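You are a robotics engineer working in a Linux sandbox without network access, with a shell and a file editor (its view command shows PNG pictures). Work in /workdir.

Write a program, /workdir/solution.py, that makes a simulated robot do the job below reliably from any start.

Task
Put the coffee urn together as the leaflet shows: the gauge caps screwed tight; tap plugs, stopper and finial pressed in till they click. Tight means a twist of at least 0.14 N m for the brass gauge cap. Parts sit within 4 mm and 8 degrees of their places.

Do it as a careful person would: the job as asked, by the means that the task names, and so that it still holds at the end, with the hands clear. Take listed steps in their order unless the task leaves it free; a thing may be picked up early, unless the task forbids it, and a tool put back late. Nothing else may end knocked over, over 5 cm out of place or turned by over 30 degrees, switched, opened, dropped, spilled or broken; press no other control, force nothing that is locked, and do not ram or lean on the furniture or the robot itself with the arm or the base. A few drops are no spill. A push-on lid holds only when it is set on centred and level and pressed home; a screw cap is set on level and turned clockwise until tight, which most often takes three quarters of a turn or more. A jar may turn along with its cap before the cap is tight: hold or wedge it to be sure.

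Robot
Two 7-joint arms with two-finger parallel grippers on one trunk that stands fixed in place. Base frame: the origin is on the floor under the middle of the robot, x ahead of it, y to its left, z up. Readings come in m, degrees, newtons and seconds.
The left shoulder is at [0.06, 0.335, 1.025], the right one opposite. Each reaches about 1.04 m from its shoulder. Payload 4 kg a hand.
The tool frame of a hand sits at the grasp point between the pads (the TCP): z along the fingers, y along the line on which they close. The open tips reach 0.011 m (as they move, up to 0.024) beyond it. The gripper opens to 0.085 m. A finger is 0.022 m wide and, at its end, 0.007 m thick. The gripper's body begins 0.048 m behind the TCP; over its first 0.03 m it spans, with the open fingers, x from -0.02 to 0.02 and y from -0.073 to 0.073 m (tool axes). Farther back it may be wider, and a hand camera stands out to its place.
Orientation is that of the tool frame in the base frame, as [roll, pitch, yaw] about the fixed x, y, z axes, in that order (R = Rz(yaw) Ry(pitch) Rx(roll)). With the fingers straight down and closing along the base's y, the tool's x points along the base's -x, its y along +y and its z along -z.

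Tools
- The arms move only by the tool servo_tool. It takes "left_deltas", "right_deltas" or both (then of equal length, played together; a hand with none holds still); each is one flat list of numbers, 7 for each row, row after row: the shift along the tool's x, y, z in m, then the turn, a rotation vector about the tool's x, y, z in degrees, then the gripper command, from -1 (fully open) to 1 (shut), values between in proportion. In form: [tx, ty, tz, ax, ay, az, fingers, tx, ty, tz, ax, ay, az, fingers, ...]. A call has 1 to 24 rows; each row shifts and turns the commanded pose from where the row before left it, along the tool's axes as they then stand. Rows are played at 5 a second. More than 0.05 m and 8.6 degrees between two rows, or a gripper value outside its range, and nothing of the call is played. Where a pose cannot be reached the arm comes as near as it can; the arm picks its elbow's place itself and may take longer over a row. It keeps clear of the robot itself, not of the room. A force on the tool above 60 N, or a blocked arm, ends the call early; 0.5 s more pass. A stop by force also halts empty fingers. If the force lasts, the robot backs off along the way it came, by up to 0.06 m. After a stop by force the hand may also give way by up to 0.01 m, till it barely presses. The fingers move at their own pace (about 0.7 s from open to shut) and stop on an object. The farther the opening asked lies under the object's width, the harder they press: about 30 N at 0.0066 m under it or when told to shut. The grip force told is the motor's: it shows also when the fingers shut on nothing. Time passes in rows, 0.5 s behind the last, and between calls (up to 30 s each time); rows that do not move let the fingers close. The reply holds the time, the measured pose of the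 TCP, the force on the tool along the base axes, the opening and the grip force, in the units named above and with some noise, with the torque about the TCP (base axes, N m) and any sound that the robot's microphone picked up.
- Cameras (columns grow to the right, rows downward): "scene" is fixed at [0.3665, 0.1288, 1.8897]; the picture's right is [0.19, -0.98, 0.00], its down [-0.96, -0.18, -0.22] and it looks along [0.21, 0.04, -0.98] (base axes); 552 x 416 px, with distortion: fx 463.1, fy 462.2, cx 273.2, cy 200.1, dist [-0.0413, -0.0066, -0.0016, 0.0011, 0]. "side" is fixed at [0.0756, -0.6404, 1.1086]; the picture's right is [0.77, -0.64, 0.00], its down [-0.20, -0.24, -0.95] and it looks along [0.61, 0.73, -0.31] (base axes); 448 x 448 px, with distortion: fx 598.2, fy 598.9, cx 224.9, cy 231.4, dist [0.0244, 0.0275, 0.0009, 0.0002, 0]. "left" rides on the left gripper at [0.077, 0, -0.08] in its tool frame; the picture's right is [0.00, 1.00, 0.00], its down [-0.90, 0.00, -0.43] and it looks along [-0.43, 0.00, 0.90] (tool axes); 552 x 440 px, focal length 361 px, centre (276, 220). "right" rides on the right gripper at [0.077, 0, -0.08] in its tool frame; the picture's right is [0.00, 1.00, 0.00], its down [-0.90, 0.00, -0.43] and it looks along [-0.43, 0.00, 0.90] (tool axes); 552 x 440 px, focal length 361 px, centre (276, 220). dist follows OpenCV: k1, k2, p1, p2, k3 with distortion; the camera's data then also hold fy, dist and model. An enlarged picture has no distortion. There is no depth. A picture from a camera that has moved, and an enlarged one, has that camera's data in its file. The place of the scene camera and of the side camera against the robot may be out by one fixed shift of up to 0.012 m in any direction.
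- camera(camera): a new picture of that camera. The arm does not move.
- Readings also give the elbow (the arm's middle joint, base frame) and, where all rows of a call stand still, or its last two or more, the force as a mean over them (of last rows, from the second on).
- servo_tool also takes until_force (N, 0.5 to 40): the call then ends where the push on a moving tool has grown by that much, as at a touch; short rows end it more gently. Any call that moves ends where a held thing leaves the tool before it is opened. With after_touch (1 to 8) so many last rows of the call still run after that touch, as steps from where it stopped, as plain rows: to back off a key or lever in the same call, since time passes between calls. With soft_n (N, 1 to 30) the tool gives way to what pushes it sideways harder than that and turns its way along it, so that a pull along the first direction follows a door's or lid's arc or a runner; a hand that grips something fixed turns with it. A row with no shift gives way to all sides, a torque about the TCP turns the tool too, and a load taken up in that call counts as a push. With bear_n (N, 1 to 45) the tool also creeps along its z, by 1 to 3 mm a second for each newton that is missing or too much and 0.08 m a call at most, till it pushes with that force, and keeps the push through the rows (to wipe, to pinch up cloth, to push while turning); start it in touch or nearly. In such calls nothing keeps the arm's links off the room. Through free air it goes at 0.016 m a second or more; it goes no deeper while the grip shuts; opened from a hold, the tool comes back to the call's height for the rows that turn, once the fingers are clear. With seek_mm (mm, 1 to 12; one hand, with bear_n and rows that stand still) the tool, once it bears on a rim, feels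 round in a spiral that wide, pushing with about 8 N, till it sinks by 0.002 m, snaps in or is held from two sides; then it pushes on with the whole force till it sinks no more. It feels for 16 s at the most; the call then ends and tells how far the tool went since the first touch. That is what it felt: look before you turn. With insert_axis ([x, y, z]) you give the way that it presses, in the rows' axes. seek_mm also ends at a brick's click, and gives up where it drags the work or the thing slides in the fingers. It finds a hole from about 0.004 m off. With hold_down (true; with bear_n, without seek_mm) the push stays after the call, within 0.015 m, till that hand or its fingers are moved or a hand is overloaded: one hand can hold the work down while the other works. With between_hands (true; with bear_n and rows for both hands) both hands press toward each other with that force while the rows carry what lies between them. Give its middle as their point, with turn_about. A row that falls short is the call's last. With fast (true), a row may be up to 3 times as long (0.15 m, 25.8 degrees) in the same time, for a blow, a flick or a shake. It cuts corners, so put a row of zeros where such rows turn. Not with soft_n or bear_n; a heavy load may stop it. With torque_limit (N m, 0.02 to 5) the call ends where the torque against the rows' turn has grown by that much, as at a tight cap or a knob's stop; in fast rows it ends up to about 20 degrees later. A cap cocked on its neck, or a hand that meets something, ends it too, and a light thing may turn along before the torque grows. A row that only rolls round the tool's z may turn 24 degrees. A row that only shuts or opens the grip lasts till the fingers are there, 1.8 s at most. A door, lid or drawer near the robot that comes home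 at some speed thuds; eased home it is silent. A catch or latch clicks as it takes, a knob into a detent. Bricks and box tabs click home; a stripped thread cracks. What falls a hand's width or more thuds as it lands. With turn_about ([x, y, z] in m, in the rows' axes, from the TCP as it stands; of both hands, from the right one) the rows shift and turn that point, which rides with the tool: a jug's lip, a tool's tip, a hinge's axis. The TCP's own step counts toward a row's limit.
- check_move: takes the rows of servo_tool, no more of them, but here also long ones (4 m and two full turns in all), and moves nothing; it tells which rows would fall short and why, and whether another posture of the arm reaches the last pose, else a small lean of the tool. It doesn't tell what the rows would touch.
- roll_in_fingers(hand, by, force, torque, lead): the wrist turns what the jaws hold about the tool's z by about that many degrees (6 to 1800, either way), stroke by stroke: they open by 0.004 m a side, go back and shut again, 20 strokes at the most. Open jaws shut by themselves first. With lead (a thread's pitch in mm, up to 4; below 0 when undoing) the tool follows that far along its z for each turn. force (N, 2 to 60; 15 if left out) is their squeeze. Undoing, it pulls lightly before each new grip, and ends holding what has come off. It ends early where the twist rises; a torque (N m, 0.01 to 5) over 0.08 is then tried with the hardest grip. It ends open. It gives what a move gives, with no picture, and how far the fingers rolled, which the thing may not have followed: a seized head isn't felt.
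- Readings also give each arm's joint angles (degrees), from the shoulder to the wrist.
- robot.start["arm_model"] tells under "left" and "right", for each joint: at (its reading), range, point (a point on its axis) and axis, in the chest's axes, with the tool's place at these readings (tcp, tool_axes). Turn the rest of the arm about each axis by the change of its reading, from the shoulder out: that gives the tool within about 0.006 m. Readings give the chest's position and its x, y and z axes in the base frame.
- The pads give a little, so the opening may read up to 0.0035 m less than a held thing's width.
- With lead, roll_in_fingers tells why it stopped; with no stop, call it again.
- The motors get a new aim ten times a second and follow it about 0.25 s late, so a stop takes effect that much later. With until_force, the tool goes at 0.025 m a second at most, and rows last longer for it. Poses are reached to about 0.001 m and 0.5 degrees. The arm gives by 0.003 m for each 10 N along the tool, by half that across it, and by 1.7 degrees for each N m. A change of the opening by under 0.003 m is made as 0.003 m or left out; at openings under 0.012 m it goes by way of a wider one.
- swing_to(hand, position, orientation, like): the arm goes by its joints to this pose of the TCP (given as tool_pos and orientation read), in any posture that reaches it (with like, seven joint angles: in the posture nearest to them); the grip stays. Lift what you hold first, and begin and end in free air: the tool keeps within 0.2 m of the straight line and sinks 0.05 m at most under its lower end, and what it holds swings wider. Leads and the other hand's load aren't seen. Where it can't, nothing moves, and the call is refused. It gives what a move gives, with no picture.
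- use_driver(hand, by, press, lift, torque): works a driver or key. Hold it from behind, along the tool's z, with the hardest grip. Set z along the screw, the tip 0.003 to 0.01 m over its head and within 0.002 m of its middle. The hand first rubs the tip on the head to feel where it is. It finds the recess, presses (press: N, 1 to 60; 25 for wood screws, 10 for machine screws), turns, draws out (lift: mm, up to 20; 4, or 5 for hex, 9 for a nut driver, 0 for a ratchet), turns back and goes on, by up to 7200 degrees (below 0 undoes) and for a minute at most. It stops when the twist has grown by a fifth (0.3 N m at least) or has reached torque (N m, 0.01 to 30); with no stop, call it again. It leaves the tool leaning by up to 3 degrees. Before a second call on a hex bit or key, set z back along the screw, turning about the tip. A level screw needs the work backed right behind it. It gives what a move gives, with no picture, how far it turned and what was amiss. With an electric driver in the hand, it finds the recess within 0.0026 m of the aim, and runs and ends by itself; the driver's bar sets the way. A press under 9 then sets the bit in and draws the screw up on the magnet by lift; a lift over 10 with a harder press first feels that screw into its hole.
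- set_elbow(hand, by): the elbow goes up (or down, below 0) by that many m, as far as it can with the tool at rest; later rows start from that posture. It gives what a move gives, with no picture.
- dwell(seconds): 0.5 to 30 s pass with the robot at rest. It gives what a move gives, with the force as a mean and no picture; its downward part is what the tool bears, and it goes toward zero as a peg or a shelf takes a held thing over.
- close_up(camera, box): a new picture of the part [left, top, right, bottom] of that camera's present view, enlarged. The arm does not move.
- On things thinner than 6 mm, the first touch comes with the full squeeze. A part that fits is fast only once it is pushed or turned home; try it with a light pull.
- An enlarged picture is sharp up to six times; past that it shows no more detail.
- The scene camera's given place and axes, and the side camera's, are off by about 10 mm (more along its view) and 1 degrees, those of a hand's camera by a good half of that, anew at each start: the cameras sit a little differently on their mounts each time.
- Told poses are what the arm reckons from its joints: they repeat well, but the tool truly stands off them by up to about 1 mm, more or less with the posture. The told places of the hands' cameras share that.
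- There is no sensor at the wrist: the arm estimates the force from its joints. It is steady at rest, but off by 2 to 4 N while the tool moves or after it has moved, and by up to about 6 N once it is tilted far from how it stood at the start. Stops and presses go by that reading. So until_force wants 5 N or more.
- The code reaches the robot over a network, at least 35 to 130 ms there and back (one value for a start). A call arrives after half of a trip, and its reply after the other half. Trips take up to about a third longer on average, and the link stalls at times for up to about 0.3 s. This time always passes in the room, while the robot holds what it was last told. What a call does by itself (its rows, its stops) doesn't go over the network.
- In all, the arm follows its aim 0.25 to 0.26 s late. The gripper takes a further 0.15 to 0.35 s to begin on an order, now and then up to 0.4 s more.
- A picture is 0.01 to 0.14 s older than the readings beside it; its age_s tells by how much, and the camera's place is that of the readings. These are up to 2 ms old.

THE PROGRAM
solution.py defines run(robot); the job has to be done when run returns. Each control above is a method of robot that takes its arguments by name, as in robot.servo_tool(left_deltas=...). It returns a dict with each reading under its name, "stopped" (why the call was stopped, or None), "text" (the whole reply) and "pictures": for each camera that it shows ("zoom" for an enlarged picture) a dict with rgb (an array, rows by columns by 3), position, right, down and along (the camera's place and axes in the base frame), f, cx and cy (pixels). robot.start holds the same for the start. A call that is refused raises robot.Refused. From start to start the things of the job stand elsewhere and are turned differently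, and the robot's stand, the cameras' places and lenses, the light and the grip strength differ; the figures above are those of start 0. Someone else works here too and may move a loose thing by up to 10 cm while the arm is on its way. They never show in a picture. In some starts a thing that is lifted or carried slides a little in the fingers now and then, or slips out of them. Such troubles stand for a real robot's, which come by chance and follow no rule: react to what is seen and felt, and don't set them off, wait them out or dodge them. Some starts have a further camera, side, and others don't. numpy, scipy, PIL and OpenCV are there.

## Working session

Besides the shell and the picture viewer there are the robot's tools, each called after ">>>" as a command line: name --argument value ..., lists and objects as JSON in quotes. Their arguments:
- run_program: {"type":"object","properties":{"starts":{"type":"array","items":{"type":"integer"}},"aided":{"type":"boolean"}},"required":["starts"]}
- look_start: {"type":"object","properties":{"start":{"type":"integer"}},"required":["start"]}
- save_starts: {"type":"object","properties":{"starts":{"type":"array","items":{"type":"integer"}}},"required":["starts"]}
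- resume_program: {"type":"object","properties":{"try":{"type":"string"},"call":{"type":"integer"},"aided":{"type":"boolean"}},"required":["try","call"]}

Start 0 reads:
t: 0.0
left_tool_pos: [0.4395, 0.1331, 1.0429]
left_orientation: [179.9, 0.0, 179.9]
left_wrist_force: [0.0, 0.0, 0.0]
left_ft_torque: [0.0, 0.0, 0.0]
left_width: 0.0853
left_gripper_force: 0.0
left_joint angles: [-3.0, 22.5, -44.3, 85.8, 16.0, 78.2, 137.7]
left_elbow: [0.216, 0.345, 1.4152]
right_tool_pos: [0.4048, -0.2182, 1.088]
right_orientation: [180.0, 0.1, -180.0]
right_wrist_force: [0.0, 0.0, 0.0]
right_ft_torque: [0.0, 0.0, 0.0]
right_width: 0.0853
right_gripper_force: 0.1
right_joint angles: [-36.4, 19.8, -74.4, 89.8, 19.2, 84.9, 141.2]
right_elbow: [0.1641, -0.4189, 1.423]
chest position: [-0.0001, -0.0001, 1.0248]
chest axes: [[1.0, -0.0004, 0.0], [0.0004, 1.0, 0.0], [0.0, 0.0, 1.0]]
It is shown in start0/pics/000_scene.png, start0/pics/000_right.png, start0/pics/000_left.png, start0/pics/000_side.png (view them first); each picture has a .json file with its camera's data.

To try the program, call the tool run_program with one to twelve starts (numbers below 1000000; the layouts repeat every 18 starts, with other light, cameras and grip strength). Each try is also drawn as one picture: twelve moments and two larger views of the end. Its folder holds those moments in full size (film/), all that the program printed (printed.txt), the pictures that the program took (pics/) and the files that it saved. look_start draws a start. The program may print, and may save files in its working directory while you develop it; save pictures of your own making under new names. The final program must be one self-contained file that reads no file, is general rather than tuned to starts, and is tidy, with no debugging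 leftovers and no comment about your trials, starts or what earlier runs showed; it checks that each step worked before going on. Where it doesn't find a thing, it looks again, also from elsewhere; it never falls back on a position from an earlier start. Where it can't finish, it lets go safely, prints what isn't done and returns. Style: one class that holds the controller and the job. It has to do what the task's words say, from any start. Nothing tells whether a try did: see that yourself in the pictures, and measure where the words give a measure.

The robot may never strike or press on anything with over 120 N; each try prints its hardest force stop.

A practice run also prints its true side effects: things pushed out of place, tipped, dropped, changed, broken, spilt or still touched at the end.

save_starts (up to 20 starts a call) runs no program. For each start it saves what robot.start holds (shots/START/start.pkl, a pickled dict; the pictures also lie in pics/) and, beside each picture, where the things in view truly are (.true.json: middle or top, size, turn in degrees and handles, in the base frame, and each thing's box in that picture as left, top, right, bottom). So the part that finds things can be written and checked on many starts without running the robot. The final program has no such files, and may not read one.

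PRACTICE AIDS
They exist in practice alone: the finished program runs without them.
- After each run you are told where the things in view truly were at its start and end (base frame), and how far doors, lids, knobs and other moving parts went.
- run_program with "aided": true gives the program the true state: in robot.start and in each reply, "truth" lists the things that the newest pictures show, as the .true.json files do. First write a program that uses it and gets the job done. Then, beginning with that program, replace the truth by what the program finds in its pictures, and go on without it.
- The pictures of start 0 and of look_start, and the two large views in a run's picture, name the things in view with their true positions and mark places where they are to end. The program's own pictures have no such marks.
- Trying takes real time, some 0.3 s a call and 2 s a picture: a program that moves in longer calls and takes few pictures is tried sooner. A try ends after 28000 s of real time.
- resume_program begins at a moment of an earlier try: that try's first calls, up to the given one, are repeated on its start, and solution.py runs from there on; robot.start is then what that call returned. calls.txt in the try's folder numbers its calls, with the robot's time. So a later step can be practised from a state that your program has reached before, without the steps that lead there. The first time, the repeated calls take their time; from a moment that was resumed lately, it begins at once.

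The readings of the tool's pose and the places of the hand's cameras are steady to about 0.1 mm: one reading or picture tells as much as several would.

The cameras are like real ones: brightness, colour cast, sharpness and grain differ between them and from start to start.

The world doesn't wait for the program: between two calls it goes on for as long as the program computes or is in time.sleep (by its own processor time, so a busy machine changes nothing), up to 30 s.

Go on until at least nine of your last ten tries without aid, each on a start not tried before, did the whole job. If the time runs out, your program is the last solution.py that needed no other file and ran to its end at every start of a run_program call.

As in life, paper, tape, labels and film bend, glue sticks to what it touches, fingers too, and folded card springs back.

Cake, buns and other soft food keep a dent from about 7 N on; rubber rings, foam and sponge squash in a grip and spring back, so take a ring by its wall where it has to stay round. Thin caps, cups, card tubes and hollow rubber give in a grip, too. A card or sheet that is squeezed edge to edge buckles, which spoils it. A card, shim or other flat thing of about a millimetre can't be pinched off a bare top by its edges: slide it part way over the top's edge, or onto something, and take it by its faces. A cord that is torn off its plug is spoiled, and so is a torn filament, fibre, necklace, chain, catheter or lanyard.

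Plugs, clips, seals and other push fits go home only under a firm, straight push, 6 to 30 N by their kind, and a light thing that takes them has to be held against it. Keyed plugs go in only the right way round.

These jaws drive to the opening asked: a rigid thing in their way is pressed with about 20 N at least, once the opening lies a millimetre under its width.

```bash
cd /workdir; ls -laR . | head -50; cat start0/pics/*.json; nproc; python3 -c "import cv2,scipy,numpy;print(cv2.__version__,scipy.__version__,numpy.__version__)"; pip list 2>/dev/null
```

```text
.:
total 16
drwxr-xr-x  4 agent agent 4096 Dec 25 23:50 .
drwxr-xr-x 22 root  root  4096 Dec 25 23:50 ..
drwxr-xr-x  2 agent agent 4096 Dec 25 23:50 pics
drwxr-xr-x  3 agent agent 4096 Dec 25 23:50 start0

./pics:
total 8
drwxr-xr-x 2 agent agent 4096 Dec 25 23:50 .
drwxr-xr-x 4 agent agent 4096 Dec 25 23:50 ..

./start0:
total 12
drwxr-xr-x 3 agent agent 4096 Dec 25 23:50 .
drwxr-xr-x 4 agent agent 4096 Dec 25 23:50 ..
drwxr-xr-x 2 agent agent 4096 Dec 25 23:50 pics

./start0/pics:
total 1388
drwxr-xr-x 2 agent agent   4096 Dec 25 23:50 .
drwxr-xr-x 3 agent agent   4096 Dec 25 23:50 ..
-rw-r--r-- 1 agent agent    196 Jan  1  1970 000_left.json
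-rw-r--r-- 1 agent agent 361870 Jan  1  1970 000_left.png
-rw-r--r-- 1 agent agent    195 Jan  1  1970 000_right.json
-rw-r--r-- 1 agent agent 348105 Jan  1  1970 000_right.png
-rw-r--r-- 1 agent agent    278 Jan  1  1970 000_scene.json
-rw-r--r-- 1 agent agent 335058 Jan  1  1970 000_scene.png
-rw-r--r-- 1 agent agent    274 Jan  1  1970 000_side.json
-rw-r--r-- 1 agent agent 345943 Jan  1  1970 000_side.png
{"position": [0.3622, 0.1331, 1.1234], "right": [0.0028, 1.0, 0.0006], "down": [0.9032, -0.0028, 0.4291], "along": [0.4291, -0.0006, -0.9032], "f": 361.1, "cx": 276.0, "cy": 220.0, "age_s": 0.088}{"position": [0.3275, -0.2183, 1.167], "right": [0.0003, 1.0, -0.0005], "down": [0.903, -0.0001, 0.4295], "along": [0.4295, -0.0006, -0.903], "f": 361.1, "cx": 276.0, "cy": 220.0, "age_s": 0.087}{"position": [0.3665, 0.1288, 1.8897], "right": [0.1872, -0.9823, 0.0], "down": [-0.9586, -0.1827, -0.2185], "along": [0.2147, 0.0409, -0.9758], "f": 463.1, "cx": 273.2, "cy": 200.1, "fy": 462.2, "dist": [-0.0413, -0.0066, -0.0016, 0.0011, 0], "model": "radial", "age_s": 0.101}{"position": [0.0756, -0.6404, 1.1086], "right": [0.7673, -0.6413, 0.0], "down": [-0.1975, -0.2363, -0.9514], "along": [0.6102, 0.73, -0.3079], "f": 598.2, "cx": 224.9, "cy": 231.4, "fy": 598.9, "dist": [0.0244, 0.0275, 0.0009, 0.0002, 0], "model": "radial", "age_s": 0.085}2
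4.12.0 1.16.1 2.3.5
```

View /workdir/start0/pics/000_scene.png

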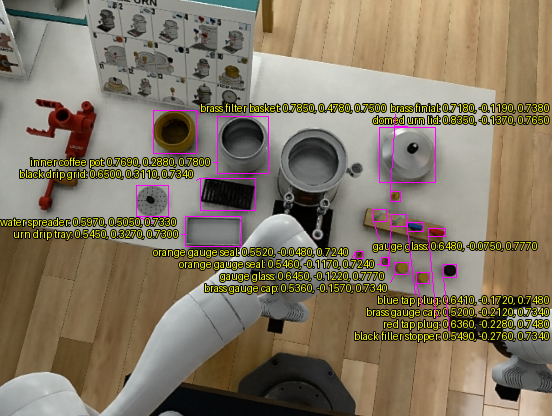

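View /workdir/start0/pics/000_right.png

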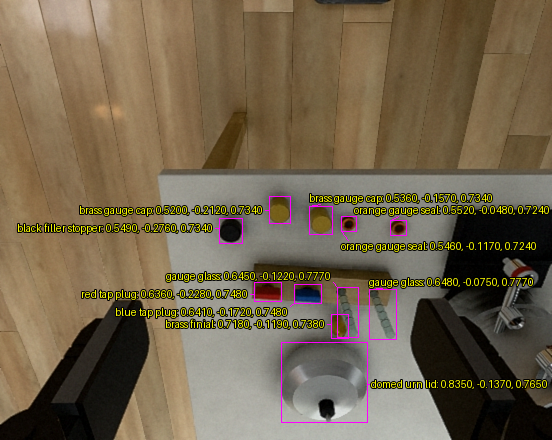

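View /workdir/start0/pics/000_left.png

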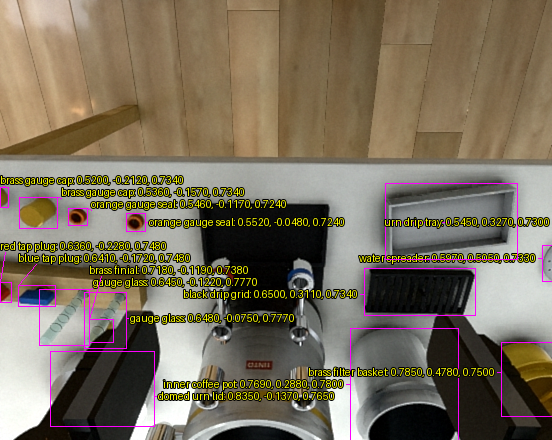

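View /workdir/start0/pics/000_side.png

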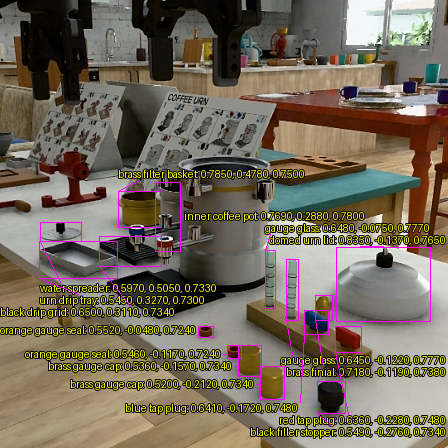

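```bash
cd /workdir; cat > solution.py <<'EOF'
import numpy as np, pickle
from PIL import Image
def run(robot):
    s=robot.start
    print({k:v for k,v in s.items() if k!='pictures'})
    for cam,box in [("side",[125,80,285,200]),("side",[140,85,210,150]),("side",[200,85,280,150]),("side",[120,140,290,310]),("side",[240,230,440,420]),("scene",[85,0,260,115]),("scene",[260,110,380,250]),("scene",[340,110,470,290]),("scene",[125,100,275,255])]:
        r=robot.close_up(camera=cam,box=box)
        print(r['text'], {k:(v if k!='rgb' else v.shape) for k,v in r['pictures']['zoom'].items()})
EOF
```

```text
(no output)
```

>>> run_program --starts '[0]' --aided true

```text
start 0: the program ran to its end; ended at 1 s after 9 calls; force stops 0; side effects: none; picture: runs/001_start0/film.png
truly, at the start (base frame, m): inner coffee pot middle [0.769, 0.288, 0.78], turned -90.0 degrees; brass filter basket middle [0.785, 0.478, 0.75], turned -98.0 degrees; water spreader middle [0.597, 0.505, 0.733], turned -81.0 degrees; domed urn lid middle [0.835, -0.137, 0.765], turned -102.0 degrees; urn drip tray middle [0.545, 0.327, 0.73], turned -81.0 degrees; black drip grid middle [0.65, 0.311, 0.734], turned -90.0 degrees; gauge glass middle [0.648, -0.075, 0.777], turned -95.0 degrees; orange gauge seal middle [0.552, -0.048, 0.724], turned -111.0 degrees; gauge glass middle [0.645, -0.122, 0.777], turned -95.0 degrees; orange gauge seal middle [0.546, -0.117, 0.724], turned -94.0 degrees; brass finial middle [0.718, -0.119, 0.738], turned -112.0 degrees; brass gauge cap middle [0.536, -0.157, 0.734], turned -94.0 degrees; blue tap plug middle [0.641, -0.172, 0.748], turned -95.0 degrees; brass gauge cap middle [0.52, -0.212, 0.734], turned -87.0 degrees;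 red tap plug middle [0.636, -0.228, 0.748], turned -95.0 degrees; black filler stopper middle [0.549, -0.276, 0.734], turned -121.0 degrees
truly, at the end (base frame, m): inner coffee pot middle [0.769, 0.288, 0.78], turned -90.0 degrees; brass filter basket middle [0.785, 0.478, 0.75], turned -98.0 degrees; water spreader middle [0.597, 0.505, 0.733], turned -81.0 degrees; domed urn lid middle [0.835, -0.137, 0.765], turned -102.0 degrees; urn drip tray middle [0.545, 0.327, 0.73], turned -81.0 degrees; black drip grid middle [0.65, 0.311, 0.734], turned -90.0 degrees; gauge glass middle [0.648, -0.075, 0.777], turned -95.0 degrees; orange gauge seal middle [0.552, -0.048, 0.724], turned -111.0 degrees; gauge glass middle [0.645, -0.122, 0.777], turned -95.0 degrees; orange gauge seal middle [0.546, -0.117, 0.724], turned -94.0 degrees; brass finial middle [0.718, -0.119, 0.738], turned -112.0 degrees; brass gauge cap middle [0.536, -0.157, 0.734], turned -94.0 degrees; blue tap plug middle [0.641, -0.172, 0.748], turned -95.0 degrees; brass gauge cap middle [0.52, -0.212, 0.734], turned -87.0 degrees; red tap plug middle [0.636, -0.228, 0.748], turned -95.0 degrees; black filler stopper middle [0.549, -0.276, 0.734], turned -121.0 degrees
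3, 'cx': 279.6, 'cy': 479.3, 'age_s': 0.108, 'rgb': (448, 448, 3)}
6.40 times; it has an f, cx and cy of its own {'position': array([ 0.0756, -0.6404,  1.1086]), 'right': array([ 0.7673, -0.6413,  0.    ]), 'down': array([-0.1975, -0.2363, -0.9514]), 'along': array([ 0.6102,  0.73  , -0.3079]), 'f': 3828.7, 'cx': 543.0, 'cy': 951.7, 'age_s': 0.094, 'rgb': (448, 448, 3)}
5.60 times; it has an f, cx and cy of its own {'position': array([ 0.0756, -0.6404,  1.1086]), 'right': array([ 0.7673, -0.6413,  0.    ]), 'down': array([-0.1975, -0.2363, -0.9514]), 'along': array([ 0.6102,  0.73  , -0.3079]), 'f': 3350.6, 'cx': 139.5, 'cy': 860.8, 'age_s': 0.08, 'rgb': (448, 448, 3)}
2.64 times; it has an f, cx and cy of its own {'position': array([ 0.0756, -0.6404,  1.1086]), 'right': array([ 0.7673, -0.6413,  0.    ]), 'down': array([-0.1975, -0.2363, -0.9514]), 'along': array([ 0.6102,  0.73  , -0.3079]), 'f': 1577.6, 'cx': 276.4, 'cy': 240.9, 'age_s': 0.095, 'rgb': (448, 448, 3)}
2.25 times; it has an f, cx and cy of its own {'position': array([ 0.0756, -0.6404,  1.1086]), 'right': array([ 0.7673, -0.6413,  0.    ]), 'down': array([-0.1975, -0.2363, -0.9514]), 'along': array([ 0.6102,  0.73  , -0.3079]), 'f': 1345.0, 'cx': -33.9, 'cy': 14.5, 'age_s': 0.081, 'rgb': (448, 448, 3)}
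3.10 times; it has an f, cx and cy of its own {'position': array([0.3665, 0.1288, 1.8897]), 'right': array([ 0.1872, -0.9823,  0.    ]), 'down': array([-0.9586, -0.1827, -0.2185]), 'along': array([ 0.2147,  0.0409, -0.9758]), 'f': 1435.5, 'cx': 593.1, 'cy': 655.8, 'age_s': 0.094, 'rgb': (417, 552, 3)}
2.97 times; it has an f, cx and cy of its own {'position': array([0.3665, 0.1288, 1.8897]), 'right': array([ 0.1872, -0.9823,  0.    ]), 'down': array([-0.9586, -0.1827, -0.2185]), 'along': array([ 0.2147,  0.0409, -0.9758]), 'f': 1374.2, 'cx': 136.9, 'cy': 268.4, 'age_s': 0.09, 'rgb': (417, 552, 3)}
2.29 times; it has an f, cx and cy of its own {'position': array([0.3665, 0.1288, 1.8897]), 'right': array([ 0.1872, -0.9823,  0.    ]), 'down': array([-0.9586, -0.1827, -0.2185]), 'along': array([ 0.2147,  0.0409, -0.9758]), 'f': 1062.4, 'cx': -28.4, 'cy': 208.2, 'age_s': 0.096, 'rgb': (417, 552, 3)}
2.67 times; it has an f, cx and cy of its own {'position': array([0.3665, 0.1288, 1.8897]), 'right': array([ 0.1872, -0.9823,  0.    ]), 'down': array([-0.9586, -0.1827, -0.2185]), 'along': array([ 0.2147,  0.0409, -0.9758]), 'f': 1237.0, 'cx': 472.8, 'cy': 269.2, 'age_s': 0.102, 'rgb': (417, 552, 3)}
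```

>>> save_starts --starts '[0,1,2,3,4,5,6,7,8,9,10,11,12,13,14,15,16,17]'

```text
shots/0: start.pkl, pics/000_scene.true.json, pics/000_right.true.json, pics/000_left.true.json, pics/000_side.true.json
shots/1: start.pkl, pics/000_scene.true.json, pics/000_right.true.json, pics/000_left.true.json, pics/000_side.true.json
shots/2: start.pkl, pics/000_scene.true.json, pics/000_right.true.json, pics/000_left.true.json, pics/000_side.true.json
shots/3: start.pkl, pics/000_scene.true.json, pics/000_right.true.json, pics/000_left.true.json, pics/000_side.true.json
shots/4: start.pkl, pics/000_scene.true.json, pics/000_right.true.json, pics/000_left.true.json, pics/000_side.true.json
shots/5: start.pkl, pics/000_scene.true.json, pics/000_right.true.json, pics/000_left.true.json, pics/000_side.true.json
shots/6: start.pkl, pics/000_scene.true.json, pics/000_right.true.json, pics/000_left.true.json, pics/000_side.true.json
shots/7: start.pkl, pics/000_scene.true.json, pics/000_right.true.json, pics/000_left.true.json, pics/000_side.true.json
shots/8: start.pkl, pics/000_scene.true.json, pics/000_right.true.json, pics/000_left.true.json, pics/000_side.true.json
shots/9: start.pkl, pics/000_scene.true.json, pics/000_right.true.json, pics/000_left.true.json, pics/000_side.true.json
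shots/10: start.pkl, pics/000_scene.true.json, pics/000_right.true.json, pics/000_left.true.json, pics/000_side.true.json
shots/11: start.pkl, pics/000_scene.true.json, pics/000_right.true.json, pics/000_left.true.json, pics/000_side.true.json
shots/12: start.pkl, pics/000_scene.true.json, pics/000_right.true.json, pics/000_left.true.json, pics/000_side.true.json
shots/13: start.pkl, pics/000_scene.true.json, pics/000_right.true.json, pics/000_left.true.json, pics/000_side.true.json
shots/14: start.pkl, pics/000_scene.true.json, pics/000_right.true.json, pics/000_left.true.json, pics/000_side.true.json
shots/15: start.pkl, pics/000_scene.true.json, pics/000_right.true.json, pics/000_left.true.json, pics/000_side.true.json
shots/16: start.pkl, pics/000_scene.true.json, pics/000_right.true.json, pics/000_left.true.json, pics/000_side.true.json
shots/17: start.pkl, pics/000_scene.true.json, pics/000_right.true.json, pics/000_left.true.json, pics/000_side.true.json
```

```bash
cd /workdir; ls -R runs/001_start0 | head -60; cat runs/001_start0/printed.txt | head -20; cat runs/001_start0/calls.txt; cat shots/0/pics/000_scene.true.json
```

```text
runs/001_start0:
calls.txt
film
film.png
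pics
printed.txt
solution.py

runs/001_start0/film:
00_0s.png
01_0s.png
02_0s.png
03_0s.png
04_0s.png
05_0s.png
06_1s.png
07_1s.png
08_1s.png
09_1s.png
10_1s.png
11_1s.png

runs/001_start0/pics:
000_left.json
000_left.png
000_right.json
000_right.png
000_scene.json
000_scene.png
000_side.json
000_side.png
001_zoom.json
001_zoom.png
002_zoom.json
002_zoom.png
003_zoom.json
003_zoom.png
004_zoom.json
004_zoom.png
005_zoom.json
005_zoom.png
006_zoom.json
006_zoom.png
007_zoom.json
007_zoom.png
008_zoom.json
008_zoom.png
009_zoom.json
009_zoom.png
{'stopped': None, 'text': 't: 0.0\nleft_tool_pos: [0.4395, 0.1331, 1.0429]\nleft_orientation: [179.9, 0.0, 179.9]\nleft_wrist_force: [0.0, 0.0, 0.0]\nleft_ft_torque: [0.0, 0.0, 0.0]\nleft_width: 0.0853\nleft_gripper_force: 0.0\nleft_joint angles: [-3.0, 22.5, -44.3, 85.8, 16.0, 78.2, 137.7]\nleft_elbow: [0.216, 0.345, 1.4152]\nright_tool_pos: [0.4048, -0.2182, 1.088]\nright_orientation: [180.0, 0.1, -180.0]\nright_wrist_force: [0.0, 0.0, 0.0]\nright_ft_torque: [0.0, 0.0, 0.0]\nright_width: 0.0853\nright_gripper_force: 0.1\nright_joint angles: [-36.4, 19.8, -74.4, 89.8, 19.2, 84.9, 141.2]\nright_elbow: [0.1641, -0.4189, 1.423]\nchest position: [-0.0001, -0.0001, 1.0248]\nchest axes: [[1.0, -0.0004, 0.0], [0.0004, 1.0, 0.0], [0.0, 0.0, 1.0]]', 't': 0.0, 'left_tool_pos': [0.4395, 0.1331, 1.0429], 'left_orientation': [179.9, 0.0, 179.9], 'left_wrist_force': [0.0, 0.0, 0.0], 'left_ft_torque': [0.0, 0.0, 0.0], 'left_width': 0.0853, 'left_gripper_force': 0.0, 'left_joint angles': [-3.0, 22.5, -44.3, 85.8, 16.0, 78.2, 137.7], 'left_elbow': [0.216, 0.345, 1.4152], 'right_tool_pos': [0.4048, -0.2182, 1.088], 'right_orientation': [180.0, 0.1, -180.0], 'right_wrist_force': [0.0, 0.0, 0.0], 'right_ft_torque': [0.0, 0.0, 0.0], 'right_width': 0.0853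, 'right_gripper_force': 0.1, 'right_joint angles': [-36.4, 19.8, -74.4, 89.8, 19.2, 84.9, 141.2], 'right_elbow': [0.1641, -0.4189, 1.423], 'chest position': [-0.0001, -0.0001, 1.0248], 'chest axes': [[1.0, -0.0004, 0.0], [0.0004, 1.0, 0.0], [0.0, 0.0, 1.0]], 'truth': [{'name': 'inner coffee pot', 'centre': [0.769, 0.288, 0.78], 'size': [0.126, 0.126, 0.12], 'yaw': -90.0, 'tilt': 0, 'foot_top_z': [0.72, 0.84]}, {'name': 'brass filter basket', 'centre': [0.785, 0.478, 0.75], 'size': [0.112, 0.112, 0.061], 'yaw': -98.0, 'tilt': 0, 'foot_top_z': [0.72, 0.781]}, {'name': 'water spreader', 'centre': [0.597, 0.505, 0.733], 'size': [0.083, 0.083, 0.026], 'yaw': -81.0, 'tilt': 0, 'foot_top_z': [0.72, 0.746]}, {'name': 'domed urn lid', 'centre': [0.835, -0.137, 0.765], 'size': [0.14, 0.14, 0.091], 'yaw': -102.0, 'tilt': 0, 'foot_top_z': [0.72, 0.811]}, {'name': 'urn drip tray', 'centre': [0.545, 0.327, 0.73], 'size': [0.14, 0.072, 0.02], 'yaw': -81.0, 'tilt': 0, 'foot_top_z': [0.72, 0.74]}, {'name': 'black drip grid', 'centre': [0.65, 0.311, 0.734], 'size': [0.132, 0.064, 0.028], 'yaw': -90.0, 'tilt': 0, 'foot_top_z': [0.72, 0.748]}, {'name': 'gauge glass', 'centre': [0.648, -0.075, 0.777], 'size': [0.012, 0.012, 0.105], 'yaw': -95.0, 'tilt': 0, 'foot_top_z': [0.725, 0.83]}, {'name': 'orange gauge seal', 'centre': [0.552, -0.048, 0.724], 'size': [0.019, 0.019, 0.009], 'yaw': -111.0, 'tilt': 0, 'foot_top_z': [0.72, 0.729]}, {'name': 'gauge glass', 'centre': [0.645, -0.122, 0.777], 'size': [0.012, 0.012, 0.105], 'yaw': -95.0, 'tilt': 0, 'foot_top_z': [0.725, 0.83]}, {'name': 'orange gauge seal', 'centre': [0.546, -0.117, 0.724], 'size': [0.019, 0.019, 0.009], 'yaw': -94.0, 'tilt': 0, 'foot_top_z': [0.72, 0.729]}, {'name': 'brass finial', 'centre': [0.718, -0.119, 0.738], 'size': [0.025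, 0.025, 0.037], 'yaw': -112.0, 'tilt': 0, 'foot_top_z': [0.72, 0.757]}, {'name': 'brass gauge cap', 'centre': [0.536, -0.157, 0.734], 'size': [0.028, 0.028, 0.028], 'yaw': -94.0, 'tilt': 0, 'foot_top_z': [0.72, 0.748]}, {'name': 'blue tap plug', 'centre': [0.641, -0.172, 0.748], 'size': [0.036, 0.017, 0.042], 'yaw': -95.0, 'tilt': 0, 'foot_top_z': [0.727, 0.769]}, {'name': 'brass gauge cap', 'centre': [0.52, -0.212, 0.734], 'size': [0.028, 0.028, 0.028], 'yaw': -87.0, 'tilt': 0, 'foot_top_z': [0.72, 0.748]}, {'name': 'red tap plug', 'centre': [0.636, -0.228, 0.748], 'size': [0.036, 0.017, 0.042], 'yaw': -95.0, 'tilt': 0, 'foot_top_z': [0.727, 0.769]}, {'name': 'black filler stopper', 'centre': [0.549, -0.276, 0.734], 'size': [0.03, 0.03, 0.028], 'yaw': -121.0, 'tilt': 0, 'foot_top_z': [0.72, 0.748]}], 'arm_model': {'left': {'at': [-2.95, 22.5, -44.32, 85.78, 15.95, 78.23, 137.65], 'range': [[-175.0, 175.0], [-126.0, 126.0], [-175.0, 175.0], [2.0, 145.0], [-175.0, 175.0], [-117.0, 117.0], [-175.0, 175.0]], 'point': [[0.06, 0.33, -0.1284], [0.0597, 0.3354, 0.0], [0.1398, 0.3459, 0.1944], [0.2163, 0.3453, 0.3904], [0.363, 0.2028, 0.3494], [0.4394, 0.1327, 0.3277], [0.4393, 0.1329, 0.1603]], 'axis': [[0.0, 0.0, -1.0], [-0.0515, 0.9987, 0.0], [0.3821, 0.0197, 0.9239], [0.6079, 0.7477, -0.2673], [0.7223, -0.6605, -0.205], [0.6751, 0.7377, 0.0017], [0.0004, 0.002, -1.0]], 'slides': [False, False, False, False, False, False, False], 'tcp': [0.4394, 0.1332, 0.0182], 'tool_axes': [[-1.0, 0.002, -0.0004], [0.002, 1.0, 0.002], [0.0004, 0.002, -1.0]]}, 'right': {'at': [-36.41, 19.82, -74.41, 89.77, 19.15, 84.93, 141.21], 'range': [[-175.0, 175.0], [-126.0, 126.0], [-175.0, 175.0], [2.0, 145.0], [-175.0, 175.0], [-117.0, 117.0], [-175.0, 175.0]], 'point': [[0.06, -0.33, -0.1284], [0.0568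, -0.3343, 0.0], [0.1104, -0.3818, 0.1979], [0.1642, -0.4193, 0.3979], [0.3224, -0.2844, 0.3818], [0.4045, -0.2181, 0.3726], [0.4046, -0.2179, 0.2051]], 'axis': [[0.0, 0.0, 1.0], [0.5935, 0.8048, 0.0], [-0.2729, 0.2012, -0.9408], [-0.5698, 0.7541, 0.3266], [-0.7763, -0.6243, 0.0873], [-0.6267, 0.7792, -0.0003], [-0.001, -0.0005, 1.0]], 'slides': [False, False, False, False, False, False, False], 'tcp': [0.4047, -0.2178, 0.0631], 'tool_axes': [[-1.0, -0.0003, -0.001], [-0.0003, 1.0, 0.0005], [0.001, 0.0005, -1.0]]}}}
2.80 times; it has an f, cx and cy of its own {'position': array([ 0.0756, -0.6404,  1.1086]), 'right': array([ 0.7673, -0.6413,  0.    ]), 'down': array([-0.1975, -0.2363, -0.9514]), 'along': array([ 0.6102,  0.73  , -0.3079]), 'f': 1675.3, 'cx': 279.6, 'cy': 479.3, 'age_s': 0.108, 'rgb': (448, 448, 3)}
6.40 times; it has an f, cx and cy of its own {'position': array([ 0.0756, -0.6404,  1.1086]), 'right': array([ 0.7673, -0.6413,  0.    ]), 'down': array([-0.1975, -0.2363, -0.9514]), 'along': array([ 0.6102,  0.73  , -0.3079]), 'f': 3828.7, 'cx': 543.0, 'cy': 951.7, 'age_s': 0.094, 'rgb': (448, 448, 3)}
5.60 times; it has an f, cx and cy of its own {'position': array([ 0.0756, -0.6404,  1.1086]), 'right': array([ 0.7673, -0.6413,  0.    ]), 'down': array([-0.1975, -0.2363, -0.9514]), 'along': array([ 0.6102,  0.73  , -0.3079]), 'f': 3350.6, 'cx': 139.5, 'cy': 860.8, 'age_s': 0.08, 'rgb': (448, 448, 3)}
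2.64 times; it has an f, cx and cy of its own {'position': array([ 0.0756, -0.6404,  1.1086]), 'right': array([ 0.7673, -0.6413,  0.    ]), 'down': array([-0.1975, -0.2363, -0.9514]), 'along': array([ 0.6102,  0.73  , -0.3079]), 'f': 1577.6, 'cx': 276.4, 'cy': 240.9, 'age_s': 0.095, 'rgb': (448, 448, 3)}
2.25 times; it has an f, cx and cy of its own {'position': array([ 0.0756, -0.6404,  1.1086]), 'right': array([ 0.7673, -0.6413,  0.    ]), 'down': array([-0.1975, -0.2363, -0.9514]), 'along': array([ 0.6102,  0.73  , -0.3079]), 'f': 1345.0, 'cx': -33.9, 'cy': 14.5, 'age_s': 0.081, 'rgb': (448, 448, 3)}
3.10 times; it has an f, cx and cy of its own {'position': array([0.3665, 0.1288, 1.8897]), 'right': array([ 0.1872, -0.9823,  0.    ]), 'down': array([-0.9586, -0.1827, -0.2185]), 'along': array([ 0.2147,  0.0409, -0.9758]), 'f': 1435.5, 'cx': 593.1, 'cy': 655.8, 'age_s': 0.094, 'rgb': (417, 552, 3)}
2.97 times; it has an f, cx and cy of its own {'position': array([0.3665, 0.1288, 1.8897]), 'right': array([ 0.1872, -0.9823,  0.    ]), 'down': array([-0.9586, -0.1827, -0.2185]), 'along': array([ 0.2147,  0.0409, -0.9758]), 'f': 1374.2, 'cx': 136.9, 'cy': 268.4, 'age_s': 0.09, 'rgb': (417, 552, 3)}
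2.29 times; it has an f, cx and cy of its own {'position': array([0.3665, 0.1288, 1.8897]), 'right': array([ 0.1872, -0.9823,  0.    ]), 'down': array([-0.9586, -0.1827, -0.2185]), 'along': array([ 0.2147,  0.0409, -0.9758]), 'f': 1062.4, 'cx': -28.4, 'cy': 208.2, 'age_s': 0.096, 'rgb': (417, 552, 3)}
2.67 times; it has an f, cx and cy of its own {'position': array([0.3665, 0.1288, 1.8897]), 'right': array([ 0.1872, -0.9823,  0.    ]), 'down': array([-0.9586, -0.1827, -0.2185]), 'along': array([ 0.2147,  0.0409, -0.9758]), 'f': 1237.0, 'cx': 472.8, 'cy': 269.2, 'age_s': 0.102, 'rgb': (417, 552, 3)}
1 0.1 s close_up
2 0.2 s close_up
3 0.3 s close_up
4 0.6 s close_up
5 0.7 s close_up
6 0.8 s close_up
7 1.0 s close_up
8 1.1 s close_up
9 1.2 s close_up
{"time_s": 0.0, "things": [{"name": "inner coffee pot", "centre": [0.769, 0.288, 0.78], "size": [0.126, 0.126, 0.12], "yaw": -90.0, "tilt": 0, "foot_top_z": [0.72, 0.84], "box": [217, 116, 268, 173]}, {"name": "brass filter basket", "centre": [0.785, 0.478, 0.75], "size": [0.112, 0.112, 0.061], "yaw": -98.0, "tilt": 0, "foot_top_z": [0.72, 0.781], "box": [153, 110, 196, 153]}, {"name": "water spreader", "centre": [0.597, 0.505, 0.733], "size": [0.083, 0.083, 0.026], "yaw": -81.0, "tilt": 0, "foot_top_z": [0.72, 0.746], "box": [136, 185, 168, 216]}, {"name": "domed urn lid", "centre": [0.835, -0.137, 0.765], "size": [0.14, 0.14, 0.091], "yaw": -102.0, "tilt": 0, "foot_top_z": [0.72, 0.811], "box": [379, 127, 435, 182]}, {"name": "urn drip tray", "centre": [0.545, 0.327, 0.73], "size": [0.14, 0.072, 0.02], "yaw": -81.0, "tilt": 0, "foot_top_z": [0.72, 0.74], "box": [185, 216, 241, 246]}, {"name": "black drip grid", "centre": [0.65, 0.311, 0.734], "size": [0.132, 0.064, 0.028], "yaw": -90.0, "tilt": 0, "foot_top_z": [0.72, 0.748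], "box": [200, 178, 255, 210]}, {"name": "gauge glass", "centre": [0.648, -0.075, 0.777], "size": [0.012, 0.012, 0.105], "yaw": -95.0, "tilt": 0, "foot_top_z": [0.725, 0.83], "box": [373, 209, 386, 221]}, {"name": "orange gauge seal", "centre": [0.552, -0.048, 0.724], "size": [0.019, 0.019, 0.009], "yaw": -111.0, "tilt": 0, "foot_top_z": [0.72, 0.729], "box": [355, 251, 363, 258]}, {"name": "gauge glass", "centre": [0.645, -0.122, 0.777], "size": [0.012, 0.012, 0.105], "yaw": -95.0, "tilt": 0, "foot_top_z": [0.725, 0.83], "box": [391, 214, 406, 226]}, {"name": "orange gauge seal", "centre": [0.546, -0.117, 0.724], "size": [0.019, 0.019, 0.009], "yaw": -94.0, "tilt": 0, "foot_top_z": [0.72, 0.729], "box": [381, 257, 389, 265]}, {"name": "brass finial", "centre": [0.718, -0.119, 0.738], "size": [0.025, 0.025, 0.037], "yaw": -112.0, "tilt": 0, "foot_top_z": [0.72, 0.757], "box": [390, 191, 400, 201]}, {"name": "brass gauge cap", "centre": [0.536, -0.157, 0.734], "size": [0.028, 0.028, 0.028], "yaw": -94.0, "tilt": 0, "foot_top_z": [0.72, 0.748], "box": [394, 262, 408, 274]}, {"name": "blue tap plug", "centre": [0.641, -0.172, 0.748], "size": [0.036, 0.017, 0.042], "yaw": -95.0, "tilt": 0, "foot_top_z": [0.727, 0.769], "box": [407, 222, 423, 231]}, {"name": "brass gauge cap", "centre": [0.52, -0.212, 0.734], "size": [0.028, 0.028, 0.028], "yaw": -87.0, "tilt": 0, "foot_top_z": [0.72, 0.748], "box": [416, 272, 429, 283]}, {"name": "red tap plug", "centre": [0.636, -0.228, 0.748], "size": [0.036, 0.017, 0.042], "yaw": -95.0, "tilt": 0, "foot_top_z": [0.727, 0.769], "box": [428, 228, 445, 236]}, {"name": "black filler stopper", "centre": [0.549, -0.276, 0.734], "size": [0.03, 0.03, 0.028], "yaw": -121.0, "tilt": 0, "foot_top_z": [0.72, 0.748], "box": [443, 264, 456, 277]}]}
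```

```bash
cd /workdir; mkdir -p tools v; cat > tools/mont.py <<'EOF'
#!/usr/bin/env python3
import sys
from PIL import Image, ImageDraw
# mont.py out cols scale files...
out,cols,sc=sys.argv[1],int(sys.argv[2]),float(sys.argv[3])
fs=sys.argv[4:]
ims=[Image.open(f).convert('RGB') for f in fs]
ims=[i.resize((int(i.width*sc),int(i.height*sc)),Image.LANCZOS) for i in ims]
w=max(i.width for i in ims);h=max(i.height for i in ims)
rows=(len(ims)+cols-1)//cols
M=Image.new('RGB',(w*cols,h*rows))
for k,i in enumerate(ims):
    d=ImageDraw.Draw(i); d.text((2,2),'/'.join(fs[k].split('/')[-3:]).replace('/pics','').replace('.png',''),fill=(255,255,0))
    M.paste(i,((k%cols)*w,(k//cols)*h))
M.save(out)
EOF
chmod +x tools/mont.py; P=runs/001_start0/pics; tools/mont.py v/a.png 2 1.6 $P/001_zoom.png $P/006_zoom.png $P/002_zoom.png $P/003_zoom.png; tools/mont.py v/b.png 3 1.2 $P/004_zoom.png $P/005_zoom.png $P/007_zoom.png $P/008_zoom.png $P/009_zoom.png
```

```text
(no output)
```

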